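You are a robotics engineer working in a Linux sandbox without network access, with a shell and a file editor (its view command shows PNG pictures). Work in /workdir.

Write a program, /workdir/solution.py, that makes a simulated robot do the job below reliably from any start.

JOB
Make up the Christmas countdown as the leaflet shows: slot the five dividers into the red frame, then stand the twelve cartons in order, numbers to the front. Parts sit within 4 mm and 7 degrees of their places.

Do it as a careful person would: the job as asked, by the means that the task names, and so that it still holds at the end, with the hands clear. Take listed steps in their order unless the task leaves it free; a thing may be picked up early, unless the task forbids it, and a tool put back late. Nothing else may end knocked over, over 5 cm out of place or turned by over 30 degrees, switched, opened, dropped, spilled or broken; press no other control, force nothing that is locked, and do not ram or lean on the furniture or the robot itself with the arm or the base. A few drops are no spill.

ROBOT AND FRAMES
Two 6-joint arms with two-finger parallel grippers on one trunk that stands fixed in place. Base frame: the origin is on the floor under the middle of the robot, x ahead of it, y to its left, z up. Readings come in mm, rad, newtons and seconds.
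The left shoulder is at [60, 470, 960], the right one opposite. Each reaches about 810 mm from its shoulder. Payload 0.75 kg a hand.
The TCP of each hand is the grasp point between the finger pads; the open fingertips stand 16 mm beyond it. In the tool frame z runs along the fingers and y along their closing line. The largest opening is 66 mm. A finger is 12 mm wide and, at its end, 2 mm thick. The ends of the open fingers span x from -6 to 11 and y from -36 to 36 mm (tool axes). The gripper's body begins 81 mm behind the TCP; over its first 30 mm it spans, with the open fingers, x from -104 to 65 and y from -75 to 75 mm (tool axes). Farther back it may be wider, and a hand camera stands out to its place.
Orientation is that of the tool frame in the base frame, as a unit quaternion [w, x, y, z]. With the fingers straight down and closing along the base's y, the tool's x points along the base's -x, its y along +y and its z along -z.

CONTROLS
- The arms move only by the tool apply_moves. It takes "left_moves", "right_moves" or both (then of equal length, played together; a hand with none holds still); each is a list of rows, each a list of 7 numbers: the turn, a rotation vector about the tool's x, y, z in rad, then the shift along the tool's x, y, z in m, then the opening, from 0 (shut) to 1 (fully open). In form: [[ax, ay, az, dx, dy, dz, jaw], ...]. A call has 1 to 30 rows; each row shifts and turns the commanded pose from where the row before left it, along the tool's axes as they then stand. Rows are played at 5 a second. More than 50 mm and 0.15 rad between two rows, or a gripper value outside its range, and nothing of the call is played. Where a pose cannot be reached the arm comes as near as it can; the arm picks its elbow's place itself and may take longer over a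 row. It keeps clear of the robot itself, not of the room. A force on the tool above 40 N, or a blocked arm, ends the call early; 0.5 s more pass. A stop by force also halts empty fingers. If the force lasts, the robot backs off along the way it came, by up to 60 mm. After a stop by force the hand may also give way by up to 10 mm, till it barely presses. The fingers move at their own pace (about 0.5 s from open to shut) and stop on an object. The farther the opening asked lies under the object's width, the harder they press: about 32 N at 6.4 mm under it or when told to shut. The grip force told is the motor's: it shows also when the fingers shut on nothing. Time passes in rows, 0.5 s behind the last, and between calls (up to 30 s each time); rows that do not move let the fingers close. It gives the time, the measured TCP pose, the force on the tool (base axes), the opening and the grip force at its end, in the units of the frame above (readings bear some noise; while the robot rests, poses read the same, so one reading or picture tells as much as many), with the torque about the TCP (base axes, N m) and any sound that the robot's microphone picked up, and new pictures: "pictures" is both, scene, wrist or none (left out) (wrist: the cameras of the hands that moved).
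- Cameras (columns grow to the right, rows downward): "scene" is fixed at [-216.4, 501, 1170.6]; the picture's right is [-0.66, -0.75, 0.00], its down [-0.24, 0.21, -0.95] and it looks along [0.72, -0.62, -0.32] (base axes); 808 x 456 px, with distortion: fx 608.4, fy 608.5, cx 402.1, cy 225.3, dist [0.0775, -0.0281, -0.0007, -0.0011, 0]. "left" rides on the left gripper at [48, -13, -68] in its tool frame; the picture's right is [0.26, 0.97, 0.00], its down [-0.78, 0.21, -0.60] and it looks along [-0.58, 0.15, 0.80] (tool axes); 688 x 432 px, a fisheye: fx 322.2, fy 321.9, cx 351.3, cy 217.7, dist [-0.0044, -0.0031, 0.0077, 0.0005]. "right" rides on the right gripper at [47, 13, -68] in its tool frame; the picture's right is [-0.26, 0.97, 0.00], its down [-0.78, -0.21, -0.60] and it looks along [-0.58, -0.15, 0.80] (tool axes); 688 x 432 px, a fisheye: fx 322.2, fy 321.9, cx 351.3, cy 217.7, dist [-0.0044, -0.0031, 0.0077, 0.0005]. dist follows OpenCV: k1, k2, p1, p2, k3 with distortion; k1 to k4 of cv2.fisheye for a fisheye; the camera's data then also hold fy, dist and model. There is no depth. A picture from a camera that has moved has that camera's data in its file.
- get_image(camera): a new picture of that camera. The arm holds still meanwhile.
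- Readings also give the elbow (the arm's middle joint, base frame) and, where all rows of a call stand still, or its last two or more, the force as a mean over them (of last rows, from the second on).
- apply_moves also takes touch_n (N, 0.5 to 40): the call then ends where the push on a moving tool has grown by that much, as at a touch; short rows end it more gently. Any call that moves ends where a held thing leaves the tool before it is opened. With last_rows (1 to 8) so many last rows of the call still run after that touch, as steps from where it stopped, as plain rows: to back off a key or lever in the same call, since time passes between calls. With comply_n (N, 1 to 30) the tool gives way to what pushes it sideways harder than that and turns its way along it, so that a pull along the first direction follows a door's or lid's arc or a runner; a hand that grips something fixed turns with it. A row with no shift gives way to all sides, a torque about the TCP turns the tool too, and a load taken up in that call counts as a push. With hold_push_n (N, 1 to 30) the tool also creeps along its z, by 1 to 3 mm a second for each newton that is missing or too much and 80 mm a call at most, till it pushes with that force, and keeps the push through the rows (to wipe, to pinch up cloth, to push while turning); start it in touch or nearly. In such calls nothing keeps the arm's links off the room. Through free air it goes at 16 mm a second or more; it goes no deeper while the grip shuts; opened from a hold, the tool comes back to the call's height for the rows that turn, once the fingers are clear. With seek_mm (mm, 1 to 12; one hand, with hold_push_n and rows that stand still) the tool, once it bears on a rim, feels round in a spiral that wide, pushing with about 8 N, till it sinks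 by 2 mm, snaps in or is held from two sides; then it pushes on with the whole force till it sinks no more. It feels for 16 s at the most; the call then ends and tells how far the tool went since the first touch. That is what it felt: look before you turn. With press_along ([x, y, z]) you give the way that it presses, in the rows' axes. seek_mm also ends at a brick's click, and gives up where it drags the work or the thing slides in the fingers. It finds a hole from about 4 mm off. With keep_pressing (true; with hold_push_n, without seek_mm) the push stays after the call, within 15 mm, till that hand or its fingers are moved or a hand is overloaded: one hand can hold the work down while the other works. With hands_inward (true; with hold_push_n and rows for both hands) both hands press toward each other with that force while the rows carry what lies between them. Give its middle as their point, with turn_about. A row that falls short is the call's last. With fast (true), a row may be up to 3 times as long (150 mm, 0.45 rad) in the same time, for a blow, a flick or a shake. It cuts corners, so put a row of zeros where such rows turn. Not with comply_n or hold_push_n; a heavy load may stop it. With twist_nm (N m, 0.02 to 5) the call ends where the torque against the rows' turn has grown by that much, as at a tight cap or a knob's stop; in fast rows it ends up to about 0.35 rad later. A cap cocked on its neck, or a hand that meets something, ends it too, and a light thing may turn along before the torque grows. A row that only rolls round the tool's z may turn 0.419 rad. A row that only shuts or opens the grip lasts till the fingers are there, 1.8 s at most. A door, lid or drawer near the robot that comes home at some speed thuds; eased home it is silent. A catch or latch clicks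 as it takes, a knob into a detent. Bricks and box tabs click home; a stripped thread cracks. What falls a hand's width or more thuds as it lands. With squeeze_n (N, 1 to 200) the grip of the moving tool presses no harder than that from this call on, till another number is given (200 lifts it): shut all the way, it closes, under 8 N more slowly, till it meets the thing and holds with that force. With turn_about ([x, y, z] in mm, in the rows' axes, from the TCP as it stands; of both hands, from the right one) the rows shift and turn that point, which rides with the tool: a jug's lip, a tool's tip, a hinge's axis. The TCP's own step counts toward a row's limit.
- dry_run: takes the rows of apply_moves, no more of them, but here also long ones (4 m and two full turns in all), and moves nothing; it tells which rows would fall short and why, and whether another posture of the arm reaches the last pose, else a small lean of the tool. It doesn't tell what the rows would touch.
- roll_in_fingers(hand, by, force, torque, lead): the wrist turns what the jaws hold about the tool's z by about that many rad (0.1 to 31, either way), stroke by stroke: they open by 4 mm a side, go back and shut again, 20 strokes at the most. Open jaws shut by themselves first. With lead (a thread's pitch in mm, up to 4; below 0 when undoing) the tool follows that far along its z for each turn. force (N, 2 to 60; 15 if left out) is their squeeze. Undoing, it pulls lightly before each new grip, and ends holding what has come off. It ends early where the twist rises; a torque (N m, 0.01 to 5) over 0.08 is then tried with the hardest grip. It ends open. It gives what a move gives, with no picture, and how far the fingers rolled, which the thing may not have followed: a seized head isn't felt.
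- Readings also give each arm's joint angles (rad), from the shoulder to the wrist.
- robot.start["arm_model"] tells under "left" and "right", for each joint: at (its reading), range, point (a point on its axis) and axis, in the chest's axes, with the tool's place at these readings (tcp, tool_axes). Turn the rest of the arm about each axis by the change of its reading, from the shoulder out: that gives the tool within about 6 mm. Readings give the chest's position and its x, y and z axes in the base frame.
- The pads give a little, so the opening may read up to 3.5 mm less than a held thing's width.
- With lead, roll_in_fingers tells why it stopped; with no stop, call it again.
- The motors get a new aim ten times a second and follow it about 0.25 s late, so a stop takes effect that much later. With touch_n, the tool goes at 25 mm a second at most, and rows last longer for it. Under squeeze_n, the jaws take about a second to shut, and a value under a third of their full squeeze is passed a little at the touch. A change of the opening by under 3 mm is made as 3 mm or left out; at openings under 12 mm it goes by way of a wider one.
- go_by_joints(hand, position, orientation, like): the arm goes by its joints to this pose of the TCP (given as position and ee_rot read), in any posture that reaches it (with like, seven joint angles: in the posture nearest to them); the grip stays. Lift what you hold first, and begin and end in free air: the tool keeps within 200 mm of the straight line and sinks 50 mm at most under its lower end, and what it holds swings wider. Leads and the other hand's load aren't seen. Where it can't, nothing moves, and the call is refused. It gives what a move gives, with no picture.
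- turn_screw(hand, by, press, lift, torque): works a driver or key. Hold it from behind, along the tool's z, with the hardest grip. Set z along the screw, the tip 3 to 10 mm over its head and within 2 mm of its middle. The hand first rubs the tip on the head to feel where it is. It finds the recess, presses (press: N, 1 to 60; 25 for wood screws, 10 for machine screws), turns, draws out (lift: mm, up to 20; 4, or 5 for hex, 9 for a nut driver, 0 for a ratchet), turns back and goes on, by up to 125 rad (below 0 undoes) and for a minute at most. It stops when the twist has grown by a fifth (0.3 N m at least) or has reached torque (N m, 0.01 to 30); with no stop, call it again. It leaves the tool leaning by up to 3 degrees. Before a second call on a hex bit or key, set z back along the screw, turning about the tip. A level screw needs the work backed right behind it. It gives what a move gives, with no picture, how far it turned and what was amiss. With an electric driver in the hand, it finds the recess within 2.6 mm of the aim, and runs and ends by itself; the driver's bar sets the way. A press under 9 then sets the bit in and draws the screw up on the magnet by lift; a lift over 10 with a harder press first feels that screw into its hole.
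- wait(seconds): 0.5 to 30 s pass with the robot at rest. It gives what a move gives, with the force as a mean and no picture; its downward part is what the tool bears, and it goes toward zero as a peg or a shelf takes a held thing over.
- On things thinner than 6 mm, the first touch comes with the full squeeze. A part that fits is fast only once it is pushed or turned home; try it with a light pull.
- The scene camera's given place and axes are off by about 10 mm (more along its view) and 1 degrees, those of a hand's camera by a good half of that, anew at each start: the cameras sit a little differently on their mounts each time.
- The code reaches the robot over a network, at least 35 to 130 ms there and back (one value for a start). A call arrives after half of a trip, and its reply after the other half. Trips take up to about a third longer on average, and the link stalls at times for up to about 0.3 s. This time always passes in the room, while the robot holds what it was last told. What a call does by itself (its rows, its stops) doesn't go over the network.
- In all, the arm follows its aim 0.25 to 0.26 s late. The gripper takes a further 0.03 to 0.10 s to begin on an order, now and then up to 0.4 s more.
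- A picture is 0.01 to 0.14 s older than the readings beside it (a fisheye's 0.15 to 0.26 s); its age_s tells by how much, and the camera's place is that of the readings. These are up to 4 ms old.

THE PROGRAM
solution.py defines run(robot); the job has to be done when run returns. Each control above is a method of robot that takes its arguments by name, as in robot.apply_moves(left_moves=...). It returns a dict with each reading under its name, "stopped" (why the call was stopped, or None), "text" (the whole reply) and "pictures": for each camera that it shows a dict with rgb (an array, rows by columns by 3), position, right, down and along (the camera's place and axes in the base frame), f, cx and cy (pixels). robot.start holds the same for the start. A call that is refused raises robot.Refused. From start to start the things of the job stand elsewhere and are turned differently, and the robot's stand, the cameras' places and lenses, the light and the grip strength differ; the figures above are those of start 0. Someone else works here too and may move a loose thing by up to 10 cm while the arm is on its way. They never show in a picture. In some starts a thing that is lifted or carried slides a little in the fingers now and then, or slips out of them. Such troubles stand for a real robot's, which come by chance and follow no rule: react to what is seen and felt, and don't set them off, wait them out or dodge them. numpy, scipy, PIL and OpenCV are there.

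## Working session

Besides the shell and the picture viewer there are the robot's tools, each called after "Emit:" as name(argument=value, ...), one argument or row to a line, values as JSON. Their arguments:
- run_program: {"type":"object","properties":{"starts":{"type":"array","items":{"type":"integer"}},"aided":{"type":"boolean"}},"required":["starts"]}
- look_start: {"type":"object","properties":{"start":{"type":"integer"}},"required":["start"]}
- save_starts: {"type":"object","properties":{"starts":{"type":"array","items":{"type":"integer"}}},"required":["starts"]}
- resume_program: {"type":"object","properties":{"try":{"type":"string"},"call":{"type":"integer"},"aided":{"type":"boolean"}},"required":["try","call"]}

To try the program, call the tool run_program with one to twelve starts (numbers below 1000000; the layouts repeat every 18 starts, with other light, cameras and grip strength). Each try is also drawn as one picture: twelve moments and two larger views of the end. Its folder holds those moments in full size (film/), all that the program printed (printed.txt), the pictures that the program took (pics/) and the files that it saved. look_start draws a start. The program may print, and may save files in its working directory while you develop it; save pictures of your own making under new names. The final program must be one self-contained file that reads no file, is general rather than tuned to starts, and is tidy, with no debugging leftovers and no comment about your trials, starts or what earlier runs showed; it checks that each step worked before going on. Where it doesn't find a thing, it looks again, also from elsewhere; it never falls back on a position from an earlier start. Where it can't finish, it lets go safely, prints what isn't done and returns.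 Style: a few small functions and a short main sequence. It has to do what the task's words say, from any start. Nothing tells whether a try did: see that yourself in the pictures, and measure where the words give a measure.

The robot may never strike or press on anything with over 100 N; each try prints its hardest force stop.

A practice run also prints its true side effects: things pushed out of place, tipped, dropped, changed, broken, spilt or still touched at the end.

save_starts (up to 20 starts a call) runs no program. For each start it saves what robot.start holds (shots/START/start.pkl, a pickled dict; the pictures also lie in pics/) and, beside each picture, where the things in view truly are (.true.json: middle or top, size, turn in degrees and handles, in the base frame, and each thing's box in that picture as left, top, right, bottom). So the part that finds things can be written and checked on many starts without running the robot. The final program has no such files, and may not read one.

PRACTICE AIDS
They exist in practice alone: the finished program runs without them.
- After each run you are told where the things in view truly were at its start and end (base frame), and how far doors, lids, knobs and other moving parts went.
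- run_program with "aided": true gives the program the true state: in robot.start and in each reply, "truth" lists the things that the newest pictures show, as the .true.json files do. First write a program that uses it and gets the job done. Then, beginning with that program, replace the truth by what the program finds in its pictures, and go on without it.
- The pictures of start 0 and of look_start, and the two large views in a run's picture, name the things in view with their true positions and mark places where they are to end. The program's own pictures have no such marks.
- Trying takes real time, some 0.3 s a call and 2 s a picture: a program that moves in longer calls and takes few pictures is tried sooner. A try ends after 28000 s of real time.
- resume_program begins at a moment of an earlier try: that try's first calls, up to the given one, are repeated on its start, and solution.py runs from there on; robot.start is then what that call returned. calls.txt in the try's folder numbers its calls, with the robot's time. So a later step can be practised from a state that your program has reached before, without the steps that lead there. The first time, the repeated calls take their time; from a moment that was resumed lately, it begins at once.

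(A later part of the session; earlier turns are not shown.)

```bash
cd /workdir; sed -n 420,800p dev/main.py
```

```text
        for (x, y, z), way in zip(carry(turn, shape.points[level]), carry(turn, shape.ways[level])):
            agreement = (edges_at(round(z)) * complex(way[0], -way[1]) ** 2).real
            support = support + np.roll(agreement, (-round(x / CELL), -round(y / CELL)), (0, 1))
        best_yaw[support > best] = yaw
        best = np.maximum(best, support)
    best[(abs(carry(inv(frame), GROUND)[..., :2]) < (75, 96)).all(2)] = -1
    while True:
        top = np.unravel_index(best.argmax(), best.shape)
        place = standing(*GROUND[top], best_yaw[top])
        yield place
        best[(abs(carry(inv(place), GROUND)[..., :2]) < (24, 6 + shape.points[:, 1].max())).all(2)] = -1


def paint(view, place, blocks):
    """The colour of a carton's roof as a logarithm of its share of the white disc's, or None."""
    side = np.sign(inv(place)[0, 3] + 1e-9)
    turns = np.linspace(0, 2 * np.pi, 20, endpoint=False)
    disc = on_roof(side, 11 + 8.7 * np.cos(turns), 8.7 * np.sin(turns))
    roof = on_roof(side, np.repeat([4, 8, 12, 16, 19], 2), np.tile([-14.5, 14.5], 5))
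    samples = []
    for points in carry(place, disc), carry(place, roof):
        pixels = view.pixels(points)
        seen = view.inside(pixels) & ~hidden(points, blocks)
        if seen.mean() < .4:
            return None
        samples.append(view.colours(pixels[None, seen])[0].clip(1))
    return np.log(np.median(samples[1], axis=0) / np.percentile(samples[0], 70, axis=0))


# The leaflet's cartons 1 to 12 and the colours of their roofs, as paint() gives them.
PAINTS = {"red": (-.29, -1.47, -1.28), "cream": (-.07, -.13, -.3), "green": (-1.2, -.62, -1.03),
          "pink": (-.12, -.54, -.35), "teal": (-1.43, -.56, -.54), "gold": (-.3, -.5, -1.2),
          "white": (-.04, -.04, -.04), "blue": (-1.47, -1.01, -.46), "orange": (-.12, -.68, -1.42),
          "purple": (-.78, -1.15, -.54), "brown": (-.53, -.91, -1.32), "grey": (-.55, -.52, -.43)}


# ---------------------------------------------------------------- the arms

LINKS = [(2, (0, 0, 0)), (1, (0, 0, 0)), (1, (59.5, 0, 300)), (2, (0, 0, 300)), (1, (0, 0, 0)), (2, (0, 0, 0))]
UPPER_ARM, ELBOW_SET, FOREARM, HAND = np.hypot(59.5, 300), np.arctan2(59.5, 300), 300, 200
REACH, SHOULDER_END = 599, 1.19
JOINT_RANGE = np.array([(-2.5, -1.2, .3, -1.8, .3, -2.95), (2.5, 1.4, 2.9, 1.8, 2.15, 2.95)])
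MOUNTS = {"left": pose((-.5438, -.4181, 1.2638), (47.5, -12.9, -68.4)),
          "right": pose((-.4478, -.5825, 1.7594), (47.8, 12.7, -67.1))}
FRICTION = np.array([1.5, 13, 7.3, 3.5, 3, 3.5]) / 1000
# An arm's errors: the base's pose, the joints' offsets and gains, the camera's mount and a local rest.
ERROR_SPREAD = np.r_[.01, .01, .1, 30, 30, 30, [.03] * 5, .05, .003, .02, .02, .02, .02, .003,
                     [.015] * 3, [6] * 3, [.002] * 3, [.6] * 3]


def forward(joints):
    """The tool's pose in the shoulder's axes."""
    place = np.eye(4)
    for angle, (axis, offset) in zip(joints, LINKS):
        place = place @ pose(np.eye(3)[axis] * angle, offset)
    return place @ pose(shift=(0, 0, HAND))


def backward(tool):
    """The joint angles, elbow up, that bring the tool as near as they can to a pose."""
    wrist = carry(tool, (0, 0, -HAND))
    bend = np.arccos(min(1, (wrist @ wrist - UPPER_ARM ** 2 - FOREARM ** 2) / (2 * UPPER_ARM * FOREARM)))
    waist = np.arctan2(wrist[1], wrist[0])
    slant = np.arctan2(norm(wrist[:2]), wrist[2]) - np.arctan2(FOREARM * np.sin(bend), UPPER_ARM + FOREARM * np.cos(bend))
    rest = (pose((0, 0, waist)) @ pose((0, slant + bend, 0))).T @ tool
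    return np.array([waist, slant - ELBOW_SET, bend + ELBOW_SET, np.arctan2(rest[1, 2], rest[0, 2]),
                     np.arccos(rest[2, 2]), np.arctan2(rest[2, 1], -rest[2, 0])])


def stretch(first, last, pace):
    """Joint angles that lead on to the last, starting and ending gently, at most so many millimetres apart."""
    for count in itertools.count(2):
        stops = first + np.outer(.5 - .5 * np.cos(np.linspace(0, np.pi, count)), last - first)
        rows = np.array([gap(*pair) for pair in itertools.pairwise(map(forward, stops))])
        if norm(rows[:, :3], axis=1).max() < .14 and norm(rows[:, 3:], axis=1).max() < pace:
            return list(stops[1:])


class Interrupted(Exception):
    """Something is not as it was believed to be."""


class Arm:
    """One arm: what its readings mean in the kit's axes, and moves that make up for its joints' friction."""

    def __init__(self, robot, side):
        self.robot, self.side, self.sign = robot, side, 1 if side == "left" else -1
        self.shoulder = pose(shift=np.add(robot.start["chest position"], (60, 470 * self.sign, 0)))
        self.base = self.shoulder
        self.errors, self.doubt = np.zeros(len(ERROR_SPREAD)), np.diag(ERROR_SPREAD ** 2)
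        self.fingers, self.finger_doubt = inv(MOUNTS[side]), spread(.4, .4, 5, 6)
        self.ways, self.bias, self.opening = np.zeros(6), np.zeros(6), 66
        self.home = self.seen_at = backward(pose(shift=(240, 0, 70)) @ DOWN)
        self.restart(self.home, robot.start)

    def restart(self, joints, reply):
        """Go to these joints by an absolute order, so that the rows to come start from a known command."""
        tool = self.shoulder @ forward(joints)
        orientation = np.roll(Rotation.from_matrix(tool[:3, :3]).as_quat(), 1)
        self.read(self.robot.go_by_joints(hand=self.side, position=tool[:3, 3].tolist(), orientation=orientation.tolist(),
                                          like=reply[self.side + "_joint angles"]))
        self.command = self.aim = joints

    def read(self, reply):
        turn = Rotation.from_quat(np.roll(reply[self.side + "_ee_rot"], -1)).as_rotvec()
        self.joints = backward(inv(self.shoulder) @ pose(turn, reply[self.side + "_position"]))
        self.width, self.load, self.reply = reply[self.side + "_width"], reply[self.side + "_wrist_force"][2], reply

    def camera(self, joints=None, errors=None):
        """The hand camera's true pose at these joint readings."""
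        joints = self.joints if joints is None else joints
        base, offsets, gains, mount, rest = (self.errors if errors is None else errors).reshape(5, 6)
        true = joints + offsets + gains * (joints - (0, .5, 1.4, 0, 1, 0))
        return step(base) @ self.base @ forward(true) @ MOUNTS[self.side] @ step(mount + rest)

    def tool(self, joints=None):
        return self.camera(joints) @ self.fingers

    def reach(self, tool, pivot=None):
        """Joints for a true tool pose, tilted about the pivot as far as the arm's length demands."""
        pivot = tool[:3, 3] if pivot is None else pivot
        base, error = step(self.errors[:6]) @ self.base, np.eye(4)
        for _ in range(4):
            wrist = carry(tool @ inv(error), (0, 0, -HAND))
            out = wrist - base[:3, 3]
            under = max(0, np.arccos(out @ base[:3, 2] / norm(out)) - SHOULDER_END - ELBOW_SET)
            excess = norm(out) - min(REACH, (UPPER_ARM + FOREARM) * np.cos(under))
            if excess > 0:
                axis = np.cross(out / norm(out), wrist - pivot) * (1, 1, 0)
                tool = pose(axis / norm(axis) * min(.3, excess / norm(axis)), pivot) @ pose(shift=-pivot) @ tool
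            joints = backward(inv(base) @ tool @ inv(error))
            error = inv(base @ forward(joints)) @ self.tool(joints)
        return joints

    def calibrate(self, view, frame, blocks):
        """Correct the arm's errors and the frame's pose by the frame in a view. Gives how well it was seen."""
        keep = np.r_[np.ones(24), np.full(6, np.exp(-norm(self.joints - self.seen_at) / .25))]
        self.errors, self.seen_at = self.errors * keep, self.joints
        self.doubt = self.doubt * np.outer(keep, keep) + np.diag((1 - keep ** 2) * ERROR_SPREAD ** 2)

        def frame_from(start):
            return lambda state: gap(start, inv(self.camera(errors=state[:-6])) @ frame.place @ step(state[-6:]))

        guess, state = inv(self.camera()) @ frame.place, np.r_[self.errors, np.zeros(6)]
        effect = slopes(frame_from(guess), state)
        for widening in (1, 9):
            before = widening * block_diag(self.doubt, frame.doubt)
            doubt = effect @ before @ effect.T
            quality, found, left = fit(view, frame.shape, guess, doubt, blocks)
            note("frame", self.side, widening, round(quality, 2), np.degrees(gap(inv(guess), inv(found))[:3]), gap(inv(guess), inv(found))[3:], "sd", np.sqrt(np.diag(doubt))[3:], np.sqrt(np.diag(left))[3:], "at", gap(np.eye(4), frame.place)[2:5] * (57.3, 1, 1))  #dev
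            if quality > .4 + .01 * widening:
                gain = before @ effect.T @ inv(doubt)
                for _ in range(3):
                    state = state - gain @ frame_from(found)(state)
                after = before - gain @ (doubt - left) @ gain.T
                self.errors, self.doubt = state[:-6], after[:-6, :-6]
                frame.place, frame.doubt = frame.place @ step(state[-6:]), after[-6:, -6:]
                break
        view.camera = self.camera()
        return quality

    def find_fingers(self, view):
        quality, found, left = fit(view, finger_edges(self.width), self.fingers, self.finger_doubt, [])
        note("fingers", self.side, self.width, round(quality, 2), np.degrees(gap(inv(MOUNTS[self.side]), found)[:3]), gap(inv(MOUNTS[self.side]), found)[3:], np.sqrt(np.diag(left))[3:])  #dev
        if quality > .5:
            self.fingers, self.finger_doubt = found, left + spread(.02, .02, .1, .1)
        view.fingers = self.finger_blocks()

    def finger_blocks(self):
        return hand_shape(round(self.width)).blocks(self.fingers, .8)[:4]

    def led(self, joints):
        """The command that brings the joints to these angles against friction and gravity."""
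        sag = np.array([0, .019 + .026 * (norm(forward(joints)[:2, 3]) / 500 - 1), .003, 0, .005, 0])
        return joints + self.ways * FRICTION - sag

    def play(self, commands, **options):
        """Play a list of joint commands as rows."""
        rows = [(gap(*pair) / (1, 1, 1, 1000, 1000, 1000)).tolist() + [self.opening / 66]
                for pair in itertools.pairwise(map(forward, [self.command, *commands]))]
        try:
            reply = self.robot.apply_moves(**{self.side + "_moves": rows}, **options)
        except self.robot.Refused as refusal:
            raise Interrupted(refusal) from refusal
        self.read(reply)
        self.command = commands[-1]
        if reply["stopped"] or "out of reach" in reply["text"]:
            note("STOPPED", reply["stopped"], [line for line in reply["text"].splitlines() if ":" not in line[:22]])  #dev
            self.command = self.joints
            raise Interrupted(reply["stopped"] or "a pose was out of reach")
        return reply

    def move(self, path, pace=45):
        """Go through the joint stops of a path, at most so many millimetres a row."""
        start, commands = self.joints, [self.command]
        for end in path:
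            moving = abs(end - start) > 5e-4
            self.ways = np.where(moving, np.sign(end - start), self.ways)
            first, last = (np.where(moving, self.led(joints), commands[-1]) for joints in (start, end))
            start, commands = end, commands + stretch(commands[-1], first, 45) + stretch(first, last, pace)
        commands = commands[1:] + commands[-1:]
        for first in range(0, len(commands), 30):
            self.play(commands[first:first + 30])
        self.aim, self.bias = path[-1], np.zeros(6)

    def miss(self, pivot, joints=None):
        """By how much the last move missed its aim at a point: x, y and z, and the yaw in degrees."""
        error = self.tool(joints) @ inv(self.tool(self.aim))
        return np.r_[carry(error, pivot) - pivot, np.degrees(error[1, 0])]

    def ease(self, tool, pivot):
        """A short step on down to a tool pose. All joints but the sticky elbow make up for the last miss."""
        miss, effect = self.miss(pivot), slopes(functools.partial(self.miss, pivot), self.joints) * (1, 1, 0, 1, 1, 1)
        miss[2] -= np.clip(miss[2], -2, 1)
        miss *= abs(miss) > (.4, .4, 0, .4)
        self.bias -= .7 * effect.T @ solve(effect @ effect.T + np.diag([1e3, 1e3, 1e3, 100]), miss)
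        self.aim = self.reach(tool, pivot)
        commands = stretch(self.command, self.led(self.aim) + self.bias, 4)
        self.play(commands + commands[-1:])
        note("   ease", pivot[2].round(1), self.miss(pivot).round(1), "bias", (1000 * self.bias).round(), "fz", self.load, "elbow %.2f" % self.joints[2], level=2)  #dev
        return self.miss(pivot)

    def grip(self, opening):
        self.opening = opening
        self.play([self.command] * 3)

    def picture(self):
        reply = self.play([self.command], pictures="wrist")
        return View(reply["pictures"][self.side], self.camera(), self.finger_blocks())


# ---------------------------------------------------------------- the table and what stands on it

class Thing:
    """A body and its believed pose. A part also has its slot, which is a pose in the frame's axes."""

    def __init__(self, name, shape, place=None, slot=None, colour=None):
        self.name, self.shape, self.place, self.slot, self.colour = name, shape, place, slot, colour
        self.seated, self.doubt = False, np.zeros((6, 6))


class Relief:
    """A height map of what the hand must keep clear of."""
    CORNER = np.array([-500, -800])

    def __init__(self, things):
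        self.heights = np.zeros((420, 800), np.float32)
        lumps = [carry(thing.place, lump) for thing in things for lump in thing.shape.lumps]
        for lump in sorted(lumps, key=lambda corners: corners[:, 2].max()):
            outline = cv2.convexHull(np.rint((lump[:, :2] - self.CORNER) / CELL * 16).astype(np.int32)[:, ::-1])
            cv2.fillConvexPoly(self.heights, outline, lump[:, 2].max(), shift=4)
        for drop in (0, 4, 4, 4):
            self.heights = np.maximum(self.heights, cv2.dilate(self.heights, np.ones((3, 3))) - drop)

    def clearance(self, points):
        cells = np.rint((points[:, :2] - self.CORNER) / CELL).astype(int).clip(0, np.subtract(self.heights.shape, 1))
        return (points[:, 2] - self.heights[cells[:, 0], cells[:, 1]]).min()


def view_pose(aim, distance, yaw=0, lean=0):
    """A tool pose whose camera has a point of the table in clear view under the fingers."""
    return standing(*aim, yaw) @ pose((0, np.radians(-lean), 0)) @ DOWN @ pose(shift=(-15 + distance / 8, 0, -distance))


def pinch(shape, lean, along, depth=None):
    """The tool's pose, in a thing's axes, on its upper edge; the hand leans along that edge."""
    depth = 9 - 5 * abs(np.sin(lean)) if depth is None else depth
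    tip = standing(0, along, shape.points[:, 2].max() - depth, -90)
    return tip @ pose((0, -lean, 0)) @ DOWN @ pose(shift=-FINGERTIP)


PINCHES = {shape: [(np.radians(lean), along) for lean in (-30, -15, 0, 15, 25, 35, 42, 48, 54) for along in places]
           for shape, places in [(CARTON, (-9, 0, 9)), (LONG, (-21, 21)), (SHORT, (-8, 0, 8, 40))]}
WALL_PINCHES = [(np.radians(25), along) for along in (-21, 21)]
FRONT_WALL = standing(-63, 0)
# The heights of a part's foot at which it meets the frame's rim or a notch.
GATES = {CARTON: (RIM,), LONG: (RIM, 15.8), SHORT: (RIM, 15.8)}
# A way to hold a thing: its cost, the arm, the turn of the hand about the thing, and the pinch.
Hold = collections.namedtuple("Hold", "cost arm turn pinch")


class Bench:
    """The two arms and what is known of the things in front of them."""

    def __init__(self, robot):
        self.arms = [Arm(robot, "left"), Arm(robot, "right")]
        self.frame = Thing("frame", FRAME, np.eye(4))
        self.fixed, self.busy, self.anchor = [self.frame], None, np.eye(4)
        self.held = self.pinched = self.in_hand = None
        self.parts = [Thing("long divider", LONG, slot=standing(x, 0, FLOOR)) for x in (21, -21)]
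        self.parts += [Thing("short divider", SHORT, slot=standing(0, y, FLOOR, 90)) for y in (42, 0, -42)]
        self.parts += [Thing(f"carton {k + 1} ({name})", CARTON, None, standing(42 - k // 4 * 42, 63 - k % 4 * 42, FLOOR), colour)
                       for k, (name, colour) in enumerate(PAINTS.items())]

    def others(self, *left_out):
        return [thing for thing in self.fixed + self.parts if thing.place is not None and thing not in left_out]

    def blocks(self, view, *left_out):
        """All that can hide something in a view."""
        return view.fingers + [block for thing in self.others(*left_out)
                               for block in thing.shape.blocks(inv(view.camera) @ thing.place, .3)]

    def outline(self, arm, joints, opening):
        """Points on the hand and on what it holds."""
        points = carry(arm.tool(joints), hand_shape(opening).points)
        if self.held:
            return np.vstack([points, carry(arm.camera(joints) @ self.in_hand, self.held.shape.points)])
        return points

    def route(self, arm, joints):
        """Stops that lead up, over everything and down to the joints. The other arm makes way first."""
        if self.busy not in (None, arm):
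            self.busy.move(self.route(self.busy, self.busy.home))
        self.busy, relief = arm, Relief(self.others(self.held))
        for height in range(110, 300, 20):
            ends = [end if arm.tool(end)[2, 3] > height else arm.reach(raised(arm.tool(end), height - arm.tool(end)[2, 3]))
                    for end in (arm.joints, joints)]
            if min(relief.clearance(self.outline(arm, between, 66)) for between in np.linspace(*ends, 25)) > 12:
                break
        return [stop for last, stop in itertools.pairwise([arm.joints, *ends, joints]) if stop is not last]

    def look(self, arm, path=()):
        """Follow a path, take a picture, and correct by it the arm, the frame and the held thing's pose."""
        if path:
            arm.move(path)
        view = arm.picture()
        if self.held:
            self.see_held(view, arm)
        arm.calibrate(view, self.frame, self.blocks(view, self.frame))
        for part in self.parts:
            if part.seated:
                part.place = self.frame.place @ part.slot
        if self.held:
            self.held.place = view.camera @ self.in_hand
        keep(view)  #dev
        return view

    def see_held(self, view, arm):
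        """Find how the held thing sits: nearly as it was pinched, unless it plainly slid or swivelled."""
        shape, blocks = self.held.shape, self.blocks(view, self.held)
        tip = carry(inv(self.pinched) @ arm.fingers, FINGERTIP)
        firm, slid = (fit(view, shape, self.pinched, about(tip, np.diag(doubt) ** 2), blocks)
                      for doubt in ([.01, .015, .015, .4, 2, .7], [.1, .03, .03, .5, 4, 4]))
        if max(firm.quality, slid.quality) < .3:
            slid = fit(view, shape, self.pinched, about(tip, np.diag([.3, .03, .03, .5, 8, 8]) ** 2), blocks)
        shift = norm(carry(slid.place, shape.points) - carry(firm.place, shape.points), axis=1).max()
        def show(f): g = gap(self.pinched, f.place); return "%.2f %s" % (f.quality, np.r_[np.degrees(g[:3]), g[3:] + np.cross(g[:3], tip)].round(1))  #dev
        note("in hand", show(firm), show(slid), "shift %.1f" % shift)  #dev
        if slid.quality > max(.25, firm.quality + .04) and shift > (1 if shape is CARTON else 5):
            self.in_hand = self.pinched = slid.place
            note("SLID")  #dev
        elif firm.quality > .2:
            self.in_hand = firm.place
        self.held.place = view.camera @ self.in_hand

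    def see(self, view, thing, doubt, guess=None):
        """Fit a thing near its believed pose. Gives the pose found and how well it fits."""
        guess = inv(view.camera) @ (thing.place if guess is None else guess)
        quality, found, _ = fit(view, thing.shape, guess, doubt, self.blocks(view, thing))
        note("see", thing.name, round(quality, 2), np.degrees(gap(guess, found)[:3]), gap(guess, found)[3:], level=DEV["see"])  #dev
        return view.camera @ found, quality

    def find_frame(self):
        """Look over the table for the frame, and make its rough pose the origin."""
        for y, distance, arm in itertools.product((0, 150, -150), (260, 320), self.arms):
            aim = (480, y, arm.shoulder[2, 3] - 200)
            arm.move([arm.reach(view_pose(aim, distance), np.array(aim))])
            view = arm.picture()
            arm.find_fingers(view)
            keep(view)  #dev
            rays, patch = red_patch(view)
            if patch.sum() > 130:
                away = view.focal[0] * np.sqrt(FRAME_AREA / (48 * patch.sum()))
                arm.base = pose(shift=(0, 0, RIM / 2) - carry(view.camera, away * rays[patch].mean(0))) @ arm.shoulder
                note("frame by colour", (arm.shoulder @ inv(arm.base))[:3, 3])  #dev
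                if arm.calibrate(view, self.frame, view.fingers) > .45:
                    self.busy = arm
                    return
                arm.base = arm.shoulder
            arm.move([arm.home])
        raise Interrupted("the red frame was not found")
```

```bash
cd /workdir; sed -n 800,1200p dev/main.py; cat dev/shim.py; cat dev/build.py
```

```text
        raise Interrupted("the red frame was not found")

    def frame_distance(self):
        """How far ahead of the robot's middle the frame stands."""
        return np.mean([(arm.shoulder @ inv(step(arm.errors[:6]) @ arm.base))[0, 3] for arm in self.arms])

    def add_furniture(self):
        """Keep the hands off the leaflet behind the frame and off the robot's own platform."""
        leaflet = Shape([box((150 + k * 20, 330), (-330, 330), (0, 55 * (k + 1))) for k in range(5)], spacing=100)
        platform = Shape([box((-200, 125), (-1200, 300), (-200, -125))], spacing=1000)
        left = self.arms[0]
        self.fixed += [Thing("leaflet", leaflet, np.eye(4)), Thing("platform", platform, step(left.errors[:6]) @ left.base)]

    def tour(self, arm, stops):
        """Views from a list of (aim, distance, yaw, lean), given for the left arm and mirrored for the right."""
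        for (x, y), distance, yaw, lean in stops:
            aim = np.array([x, y * arm.sign, 20.])
            joints = arm.reach(view_pose(aim, distance, yaw * arm.sign, lean), aim)
            if (abs(joints - JOINT_RANGE.mean(0)) < np.ptp(JOINT_RANGE, axis=0) / 2).all():
                yield self.look(arm, self.route(arm, joints))
            else: note("skipped", x, y, distance, yaw, lean, joints)  #dev

    def calibrate(self):
        """Learn both arms' errors and the places of their fingers from views of the frame."""
        stops = [((0, 0), 230, 0, 0), ((0, 0), 160, 0, 25), ((0, 0), 170, -90, 35), ((0, 20), 150, -90, 15),
                 ((0, 0), 170, -45, 25), ((0, 20), 150, 90, -40), ((0, 0), 170, 45, -10)]
        views = []
        first = self.busy
        for arm in sorted(self.arms, key=lambda arm: arm is not first):
            if arm is not first:
                arm.base = step(first.errors[:6]) @ first.base @ inv(first.shoulder) @ arm.shoulder
            for view, opening in zip(self.tour(arm, stops), itertools.cycle((50, 66))):
                arm.find_fingers(view)
                arm.opening = opening
                views.append(view)
            arm.opening = 66
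        return views

    def survey(self, views=()):
        """Look over the whole mat and find every part that is not yet in its place."""
        stops = [((-150, 50), 190, 0, 10), ((-150, 220), 190, 0, 0), ((0, 300), 210, 0, 0), ((30, 170), 210, 0, 10),
                 ((10, 170), 200, -80, 15), ((10, 290), 200, -80, 5), ((-130, 160), 200, -80, 5)]
        for arm in self.arms:
            arm.opening = 66
        views = [*views, *(view for arm in sorted(self.arms, key=lambda arm: arm is not self.busy)
                           for view in self.tour(arm, stops))]
        self.take_stock(views)

    def take_stock(self, views):
        edges_at = functools.cache(functools.partial(level_edges, views))
        loose = [part for part in self.parts if not part.seated]
        for part in loose:
            part.place = None
        for shape in (CARTON, LONG, SHORT):
            wanted, found = [part for part in loose if part.shape is shape], []
            if wanted:
                places = itertools.islice(likely_places(edges_at, shape, self.frame.place), len(wanted) + 12)
                trials = [self.examine(Thing("trial", shape, place), views) for place in places]
                for trial in sorted(trials, key=lambda trial: -trial.quality):
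                    if trial.quality > .3 and len(found) < len(wanted) and not self.overlaps(trial, found):
                        found.append(trial)
                self.assign(wanted, found)

    def examine(self, trial, views):
        """Fit a supposed thing in the views that show it best, and note how well it fits and its colour."""
        nearest = sorted(views, key=lambda view: -self.sight(view, trial))[:5]
        fits = [self.see(view, trial, spread(.3, 4, 2, .7)) for view in nearest[:3]]
        trial.place = max(fits, key=lambda result: result[1])[0]
        trial.quality = np.mean([quality for _, quality in fits])
        if trial.shape is CARTON:
            colours = [paint(view, inv(view.camera) @ trial.place, self.blocks(view)) for view in nearest]
            colours = sorted((colour for colour in colours if colour is not None), key=sum)
            trial.colour = np.mean(colours[:2], axis=0) if colours else np.full(3, -.6)
        note("candidate", gap(np.eye(4), trial.place)[3:], round(np.degrees(gap(np.eye(4), trial.place)[2])), np.array([q for _, q in fits]), trial.colour if trial.shape is CARTON else "")  #dev
        return trial

    def sight(self, view, thing):
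        """How large the unhidden edges of a thing appear in a view."""
        place = inv(view.camera) @ thing.place
        return len(visible_edges(view, thing.shape, place, view.fingers)[0]) / norm(place[:3, 3])

    def overlaps(self, thing, found):
        relief = Relief([other for other in self.others() + found if other.shape is not STAND])
        return relief.clearance(carry(thing.place, thing.shape.points * (.6, .8, 1))) < -12

    def assign(self, wanted, found):
        """Give each part the found thing that suits it: cartons by colour, dividers by nearness."""
        costs = np.array([[norm(thing.colour - part.colour) if part.colour else
                           norm(thing.place[:3, 3] - part.slot[:3, 3]) ** 2 for thing in found] for part in wanted])
        for row, column in zip(*linear_sum_assignment(costs.reshape(len(wanted), len(found)))):
            wanted[row].place = found[column].place
            note("assigned", wanted[row].name, robot_frame(self, wanted[row].place), round(costs[row, column], 2))  #dev

    def holds(self, thing, place, twists=(0,), drop=0):
        """For each arm and pinch, the best way to hold a thing at a place, turned either way round."""
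        relief = Relief(self.others(thing))

        def weigh(arm, grasp, turn):
            tool = raised(place, drop) @ standing(0, 0, 0, turn) @ pinch(thing.shape, *grasp)
            joints = arm.reach(tool, carry(tool, FINGERTIP))
            reached = arm.tool(joints)
            tilt = np.degrees(norm(gap(tool, reached)[:3]))
            room = min(relief.clearance(carry(reached, hand_shape(width).points)) for width in (3, 22))
            spare = min(*(joints - JOINT_RANGE[0]), *(JOINT_RANGE[1] - joints))
            cost = tilt ** 2 + 2 * max(0, 7 - room) ** 2 + 2000 * max(0, .15 - spare) ** 2 + 8 * (grasp[0] - .3) ** 2
            cost += abs(grasp[1]) / 10 + (((turn + 90) % 180 - 90) / 6) ** 2 + 30 * max(0, 1 - joints[2]) ** 2
            return Hold(cost + 1000 * (room < 0 or spare < 0 or tilt > 16), arm, standing(0, 0, 0, turn), grasp)

        return [min((weigh(arm, grasp, half + twist) for half in (0, 180) for twist in twists), key=lambda hold: hold.cost)
                for arm in self.arms for grasp in PINCHES.get(thing.shape, WALL_PINCHES)]

    def plan(self, thing):
        """How to take a thing, how to set it down, and where: in its slot, or on the way there for a new grip."""
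        def transfer(starts, ends):
            return min(((start.cost + end.cost, start, end) for start, end in zip(starts, ends)), key=lambda way: way[0])

        starts = self.holds(thing, thing.place, (0, 25, -25) if thing.shape is CARTON else (0,))
        ends = self.holds(thing, self.frame.place @ thing.slot, drop=8 if thing.shape is CARTON else 0)
        ways, relief = [(*transfer(starts, ends), thing.slot)], Relief(self.others(thing))
        if thing.shape is CARTON and ways[0][0] > min(end.cost for end in ends) + 30:
            for spot in itertools.starmap(standing, itertools.product((-110, -150, -190), (-110, -60, 60, 110))):
                if relief.clearance(carry(spot, CARTON.points * (1.5, 1.5, 0))) >= 0:
                    stops = self.holds(thing, spot)
                    cost, start, end = transfer(starts, stops)
                    ways.append((cost + transfer(stops, ends)[0] + 20, start, end, inv(self.frame.place) @ spot))
        cost, start, end, spot = min(ways, key=lambda way: way[0])
        note("plan", thing.name, start.arm.side, "lean %.0f along %d" % (np.degrees(start.pinch[0]), start.pinch[1]), "cost %.0f (%.0f + %.0f) direct %.0f" % (cost, start.cost, end.cost, ways[0][0]), "to", spot[:3, 3], "twist %.0f" % np.degrees(norm(gap(np.eye(4), start.turn)[:3])))  #dev
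        if cost > 1000:
            raise Interrupted(f"no way is seen to move {thing.name}")
        return start, end, spot

    def confirm(self, view, thing):
        """Find a thing again near its believed pose."""
        for doubt in (spread(.5, 4, 3, 1), spread(.5, 12, 10, 1)):
            place, quality = self.see(view, thing, doubt)
            if quality > .3:
                thing.place = place
                return
        raise Interrupted(f"{thing.name} is not where it was")

    def take(self, thing, arm, grasp):
        """Look at a thing from above and pinch it with the tool at a pose in the thing's axes."""
        def over(height):
            tool = raised(thing.place @ grasp, height)
            return tool, carry(tool, FINGERTIP)

        arm.opening = 66
        view = self.look(arm, self.route(arm, arm.reach(*over(90 - over(0)[1][2]))))
        if thing is not self.frame:
            self.confirm(view, thing)
        arm.opening = 22
        arm.move([arm.reach(*over(18))], pace=25)
        for height in (12, 6, 0, 0, 0):
            miss = arm.ease(*over(height))
            if not height and (abs(miss[:3]) < (1.5, 1.5, 2.5)).all():
                break
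        arm.grip(0)
        if not .8 < arm.width < 4:
            raise Interrupted(f"the fingers missed {thing.name}")

    def let_go(self, arm):
        """Open the fingers, rise and look."""
        arm.grip(16)
        self.held, tool = None, arm.tool()
        arm.move([arm.reach(raised(tool, 14))], pace=10)
        arm.opening = 66
        return self.look(arm, [arm.reach(raised(tool, 95 - carry(tool, FINGERTIP)[2]))])

    def slide_frame(self, ahead):
        """Slide the frame over the mat by its front wall, to so far ahead of where it first stood."""
        self.anchor = standing(ahead, 0)
        for _ in range(3):
            if norm(gap(self.anchor, self.frame.place)[3:]) < 3:
                return
            hold = min(self.holds(self.frame, self.frame.place @ FRONT_WALL), key=lambda hold: hold.cost)
            note("plan slide", ahead, hold.arm.side, hold.pinch, hold.cost)  #dev
            arm = hold.arm
            self.take(self.frame, arm, FRONT_WALL @ hold.turn @ pinch(FRAME, *hold.pinch))
            grasp = inv(self.frame.place) @ arm.tool()
            tool = raised(self.anchor @ grasp, 1.5)
            arm.move([arm.reach(tool)], pace=6)
            for _ in range(2):
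                miss = arm.ease(tool, self.anchor[:3, 3])
            self.frame.place = self.anchor @ standing(*miss[:2], 0, miss[3])
            self.frame.doubt = self.frame.doubt + spread(0, .7, 1.2, 0)
            self.let_go(arm)
            note("RESULT slide", miss, gap(np.eye(4), self.frame.place)[2:5] * (57.3, 1, 1))  #dev

    def pick(self, thing, hold):
        """Pinch a thing and lift it clear."""
        arm = hold.arm
        self.take(thing, arm, hold.turn @ pinch(thing.shape, *hold.pinch))
        held = inv(thing.place @ hold.turn) @ arm.tool()
        _, along, height = carry(held, FINGERTIP)
        lean = np.arctan2(-held[1, 2], -held[2, 2])
        self.held = thing
        self.pinched = arm.fingers @ inv(pinch(thing.shape, lean, along, thing.shape.points[:, 2].max() - height))
        self.in_hand = self.pinched
        note("pinched", arm.width, "lean %.1f along %.1f height %.1f lateral %.1f" % (np.degrees(lean), along, height, _))  #dev
        arm.move([arm.reach(raised(arm.tool(), 14 if thing.place[2, 3] < FLOOR - 1 else RIM))], pace=10)

    def lower(self, arm, spot):
        """Bring the held thing down to a spot in the frame's axes. Gives whether it got there."""
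        shape = self.held.shape
        gates = GATES[shape] if spot[2, 3] > 1 else ()

        def at(height):
            place = raised(self.frame.place @ spot, height - spot[2, 3])
            if height < inside:
                place[:2, 3] += (self.anchor @ spot - place)[:2, 3].clip(-2.5, 2.5)
            pivot = np.r_[place[:2, 3], max(height, (height + RIM) / 2) if gates else height]
            return place @ inv(self.in_hand) @ arm.fingers, pivot

        def foot():
            return arm.camera()[2] @ self.in_hand[:, 3]

        def sink(height):
            for _ in range(12):
                if foot() < height + 1.5 or arm.load > free + 5:
                    break
                arm.ease(*at(max(height, foot() - 6)))
            return foot() < height + 5

        inside = gates[-1] - 8 if gates else -1
        self.look(arm, self.route(arm, arm.reach(*at(75))))
        dip = RIM - carry(arm.camera(arm.reach(*at(RIM))) @ self.in_hand, shape.points)[:, 2].min()
        top = dip + (RIM if gates else 0)
        arm.move([arm.reach(*at(top + 16))], pace=15)
        free = max(3, arm.load)
        arm.ease(*at(top + 11))
        self.look(arm)
        arm.ease(*at(top + 7))
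        end = spot[2, 3] + dip + 1
        if shape is CARTON and gates:
            end = max(end + 2, RIM + dip - 45 / (dip + .1))
        for gate in gates:
            if not sink(gate + dip + 7):
                break
            for height in (4.5, 3.5, 3, 2.5):
                if abs(arm.ease(*at(gate + dip + height))[:2]).max() < .8:
                    break
            self.frame.doubt = self.frame.doubt + spread(0, .4, 1, 0)
        down = sink(end)
        self.look(arm)
        note("down" if down else "BLOCKED", "dip %.1f end %.1f foot %.1f" % (dip, end, foot()), gap(self.frame.place @ spot, self.held.place)[3:], np.degrees(gap(self.frame.place @ spot, self.held.place)[:3]))  #dev
        return down

    def put(self, hold, spot):
        """Set the held thing down, trying a little to the sides where it catches, let go and see how it stands."""
        arm, thing = hold.arm, self.held
        for aside in ((0, 0), (0, 0), (0, 1.5), (0, -1.5), (1, 0), (-1, 0), (0, 3), (0, -3)):
            if self.lower(arm, spot @ standing(*aside) @ hold.turn):
                break
            arm.move([arm.reach(raised(arm.tool(), 20))], pace=10)
        else:
            raise Interrupted(f"{thing.name} does not go in")
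        thing.place = self.frame.place @ spot
        view = self.let_go(arm)
        place = self.frame.place @ spot
        for doubt in (spread(2, 2, 1, 2), spread(8, 5, 4, 10)):
            thing.place, quality = self.see(view, thing, doubt, place)
            if quality > .25:
                break
        else:
            raise Interrupted(f"{thing.name} is not seen where it was put")
        off = gap(place, thing.place)
        thing.seated = spot is thing.slot and norm(off[3:]) < 3.5 and norm(off[:3]) < np.radians(5)
        note("RESULT", thing.name, thing.seated, round(quality, 2), off[3:], np.degrees(off[:3]), "frame", gap(np.eye(4), self.frame.place)[2:5] * (57.3, 1, 1))  #dev

    def recover(self):
        """After trouble: lift the hand away, letting go if it holds nothing."""
        arm = self.busy
        if not (self.held and .8 < arm.width < 4):
            self.held = None
            arm.grip(max(arm.opening, 16))
        arm.move([arm.reach(raised(arm.tool(), max(5, 130 - arm.tool()[2, 3])))], pace=15)
        arm.restart(arm.joints, arm.reply)

    def install(self, part):
        """Bring a part into its slot, looking everything over again after any trouble."""
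        for _ in range(4):
            try:
                if not self.held:
                    if part.place is None:
                        self.survey()
                    if part.place is None:
                        continue
                    start, end, spot = self.plan(part)
                    self.pick(part, start)
                self.put(end, spot)
            except Interrupted as trouble:
                print(trouble)
                note("TROUBLE", trouble)  #dev
                self.recover()
                part.place = part.place if self.held else None
            if part.seated:
                if part.shape is not CARTON:
                    self.frame.shape = self.frame.shape.joined(part.shape, part.slot)
                    self.parts.remove(part)
                return
        raise Interrupted(f"{part.name} could not be put in its place")


def run(robot):
    bench = Bench(robot)
    try:
        bench.find_frame()
        views = bench.calibrate()
        bench.add_furniture()
        bench.survey(views)
        bench.fixed += [Thing("stand", STAND, part.place) for part in bench.parts[:5] if part.place is not None]
        DEV["see"] = 1  #dev
        parts = list(bench.parts)
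        bench.slide_frame(-np.clip(bench.frame_distance() - 520, 0, 42))
        for part in parts[:13]:
            bench.install(part)
        bench.slide_frame(0)
        for part in parts[13:]:
            bench.install(part)
    except Interrupted as trouble:
        print("Not done:", trouble)
    bench.busy.move(bench.route(bench.busy, bench.busy.home))


# ---- development shim
import pickle, time, traceback, sys
np.set_printoptions(precision=2, suppress=True, linewidth=200)
DEV = dict(level=2, see=3, calls=0, views=[], log=[], t=0)
def note(*a, level=1):
    if level <= DEV["level"]:
        if DEV.get("replay"): print("[%d %.0f]" % (DEV["calls"], DEV["t"]), *a)
        else:
            with open("notes.txt", "a") as f: print("[%d %.0f]" % (DEV["calls"], DEV["t"]), *a, file=f)
def record(view, fits):
    best = max(fits, key=lambda f: f.quality); d = DEV.pop("drawn", {}).get(best.quality)
    DEV["old"] = np.array([f.quality for f in fits] + [d[1] if d else 0])
    if d: view.__dict__.setdefault("drawn", []).append(d[0])
def keep(view):
    view.call = DEV["calls"]; view.__dict__.setdefault("drawn", []); DEV["views"].append(dict(call=view.call, drawn=view.drawn, camera=view.camera))
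def robot_frame(bench, place):
    arm = bench.arms[0]; T = arm.shoulder @ inv(step(arm.errors[:6]) @ arm.base) @ place
    return T[:3, 3].round(1), round(float(np.degrees(np.arctan2(T[1, 0], T[0, 0]))), 1)
class Recorder:
    def __init__(s, robot): s.robot = robot; s.start = robot.start; s.Refused = robot.Refused; s.save("start", {}, robot.start)
    def save(s, name, kw, r):
        d = dict(r); DEV["t"] = r.get("time", DEV["t"])
        if d.get("pictures"): d["pictures"] = {k: {a: b for a, b in p.items() if a != "rgb"} for k, p in d["pictures"].items()}
        if r.get("truth"): DEV["truth"] = r["truth"]
        DEV["log"].append((name, kw, d))
    def __getattr__(s, name):
        def call(**kw):
            r = getattr(s.robot, name)(**kw); DEV["calls"] += 1; s.save(name, kw, r); return r
        return call
_run = run
def run(robot):
    t0 = time.time(); c0 = time.process_time()
    try: _run(Recorder(robot))
    except Exception: traceback.print_exc(file=sys.stdout)
    print("real", round(time.time() - t0), "cpu", round(time.process_time() - c0), "calls", DEV["calls"], "sim", DEV["t"])
    if not DEV.get("replay"):
        pickle.dump(dict(log=DEV["log"], fits=DEV.get("fits"), views=[{k: v for k, v in d.items() if k not in ("image", "clear")} for d in DEV["views"]]), open("log.pkl", "wb"))
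import sys,re
src=open('/workdir/dev/main.py').read()
if len(sys.argv)>1 and sys.argv[1]=='final':
    out=''.join(l for l in src.splitlines(True) if not l.rstrip().endswith('#dev'))
else:
    out=src+open('/workdir/dev/shim.py').read()
    if len(sys.argv)>1: out=out.replace('\n_run = run\n','\n'+open(sys.argv[1]).read()+'\n_run = run\n')
open('/workdir/solution.py','w').write(out)
compile(out,'solution.py','exec')
```

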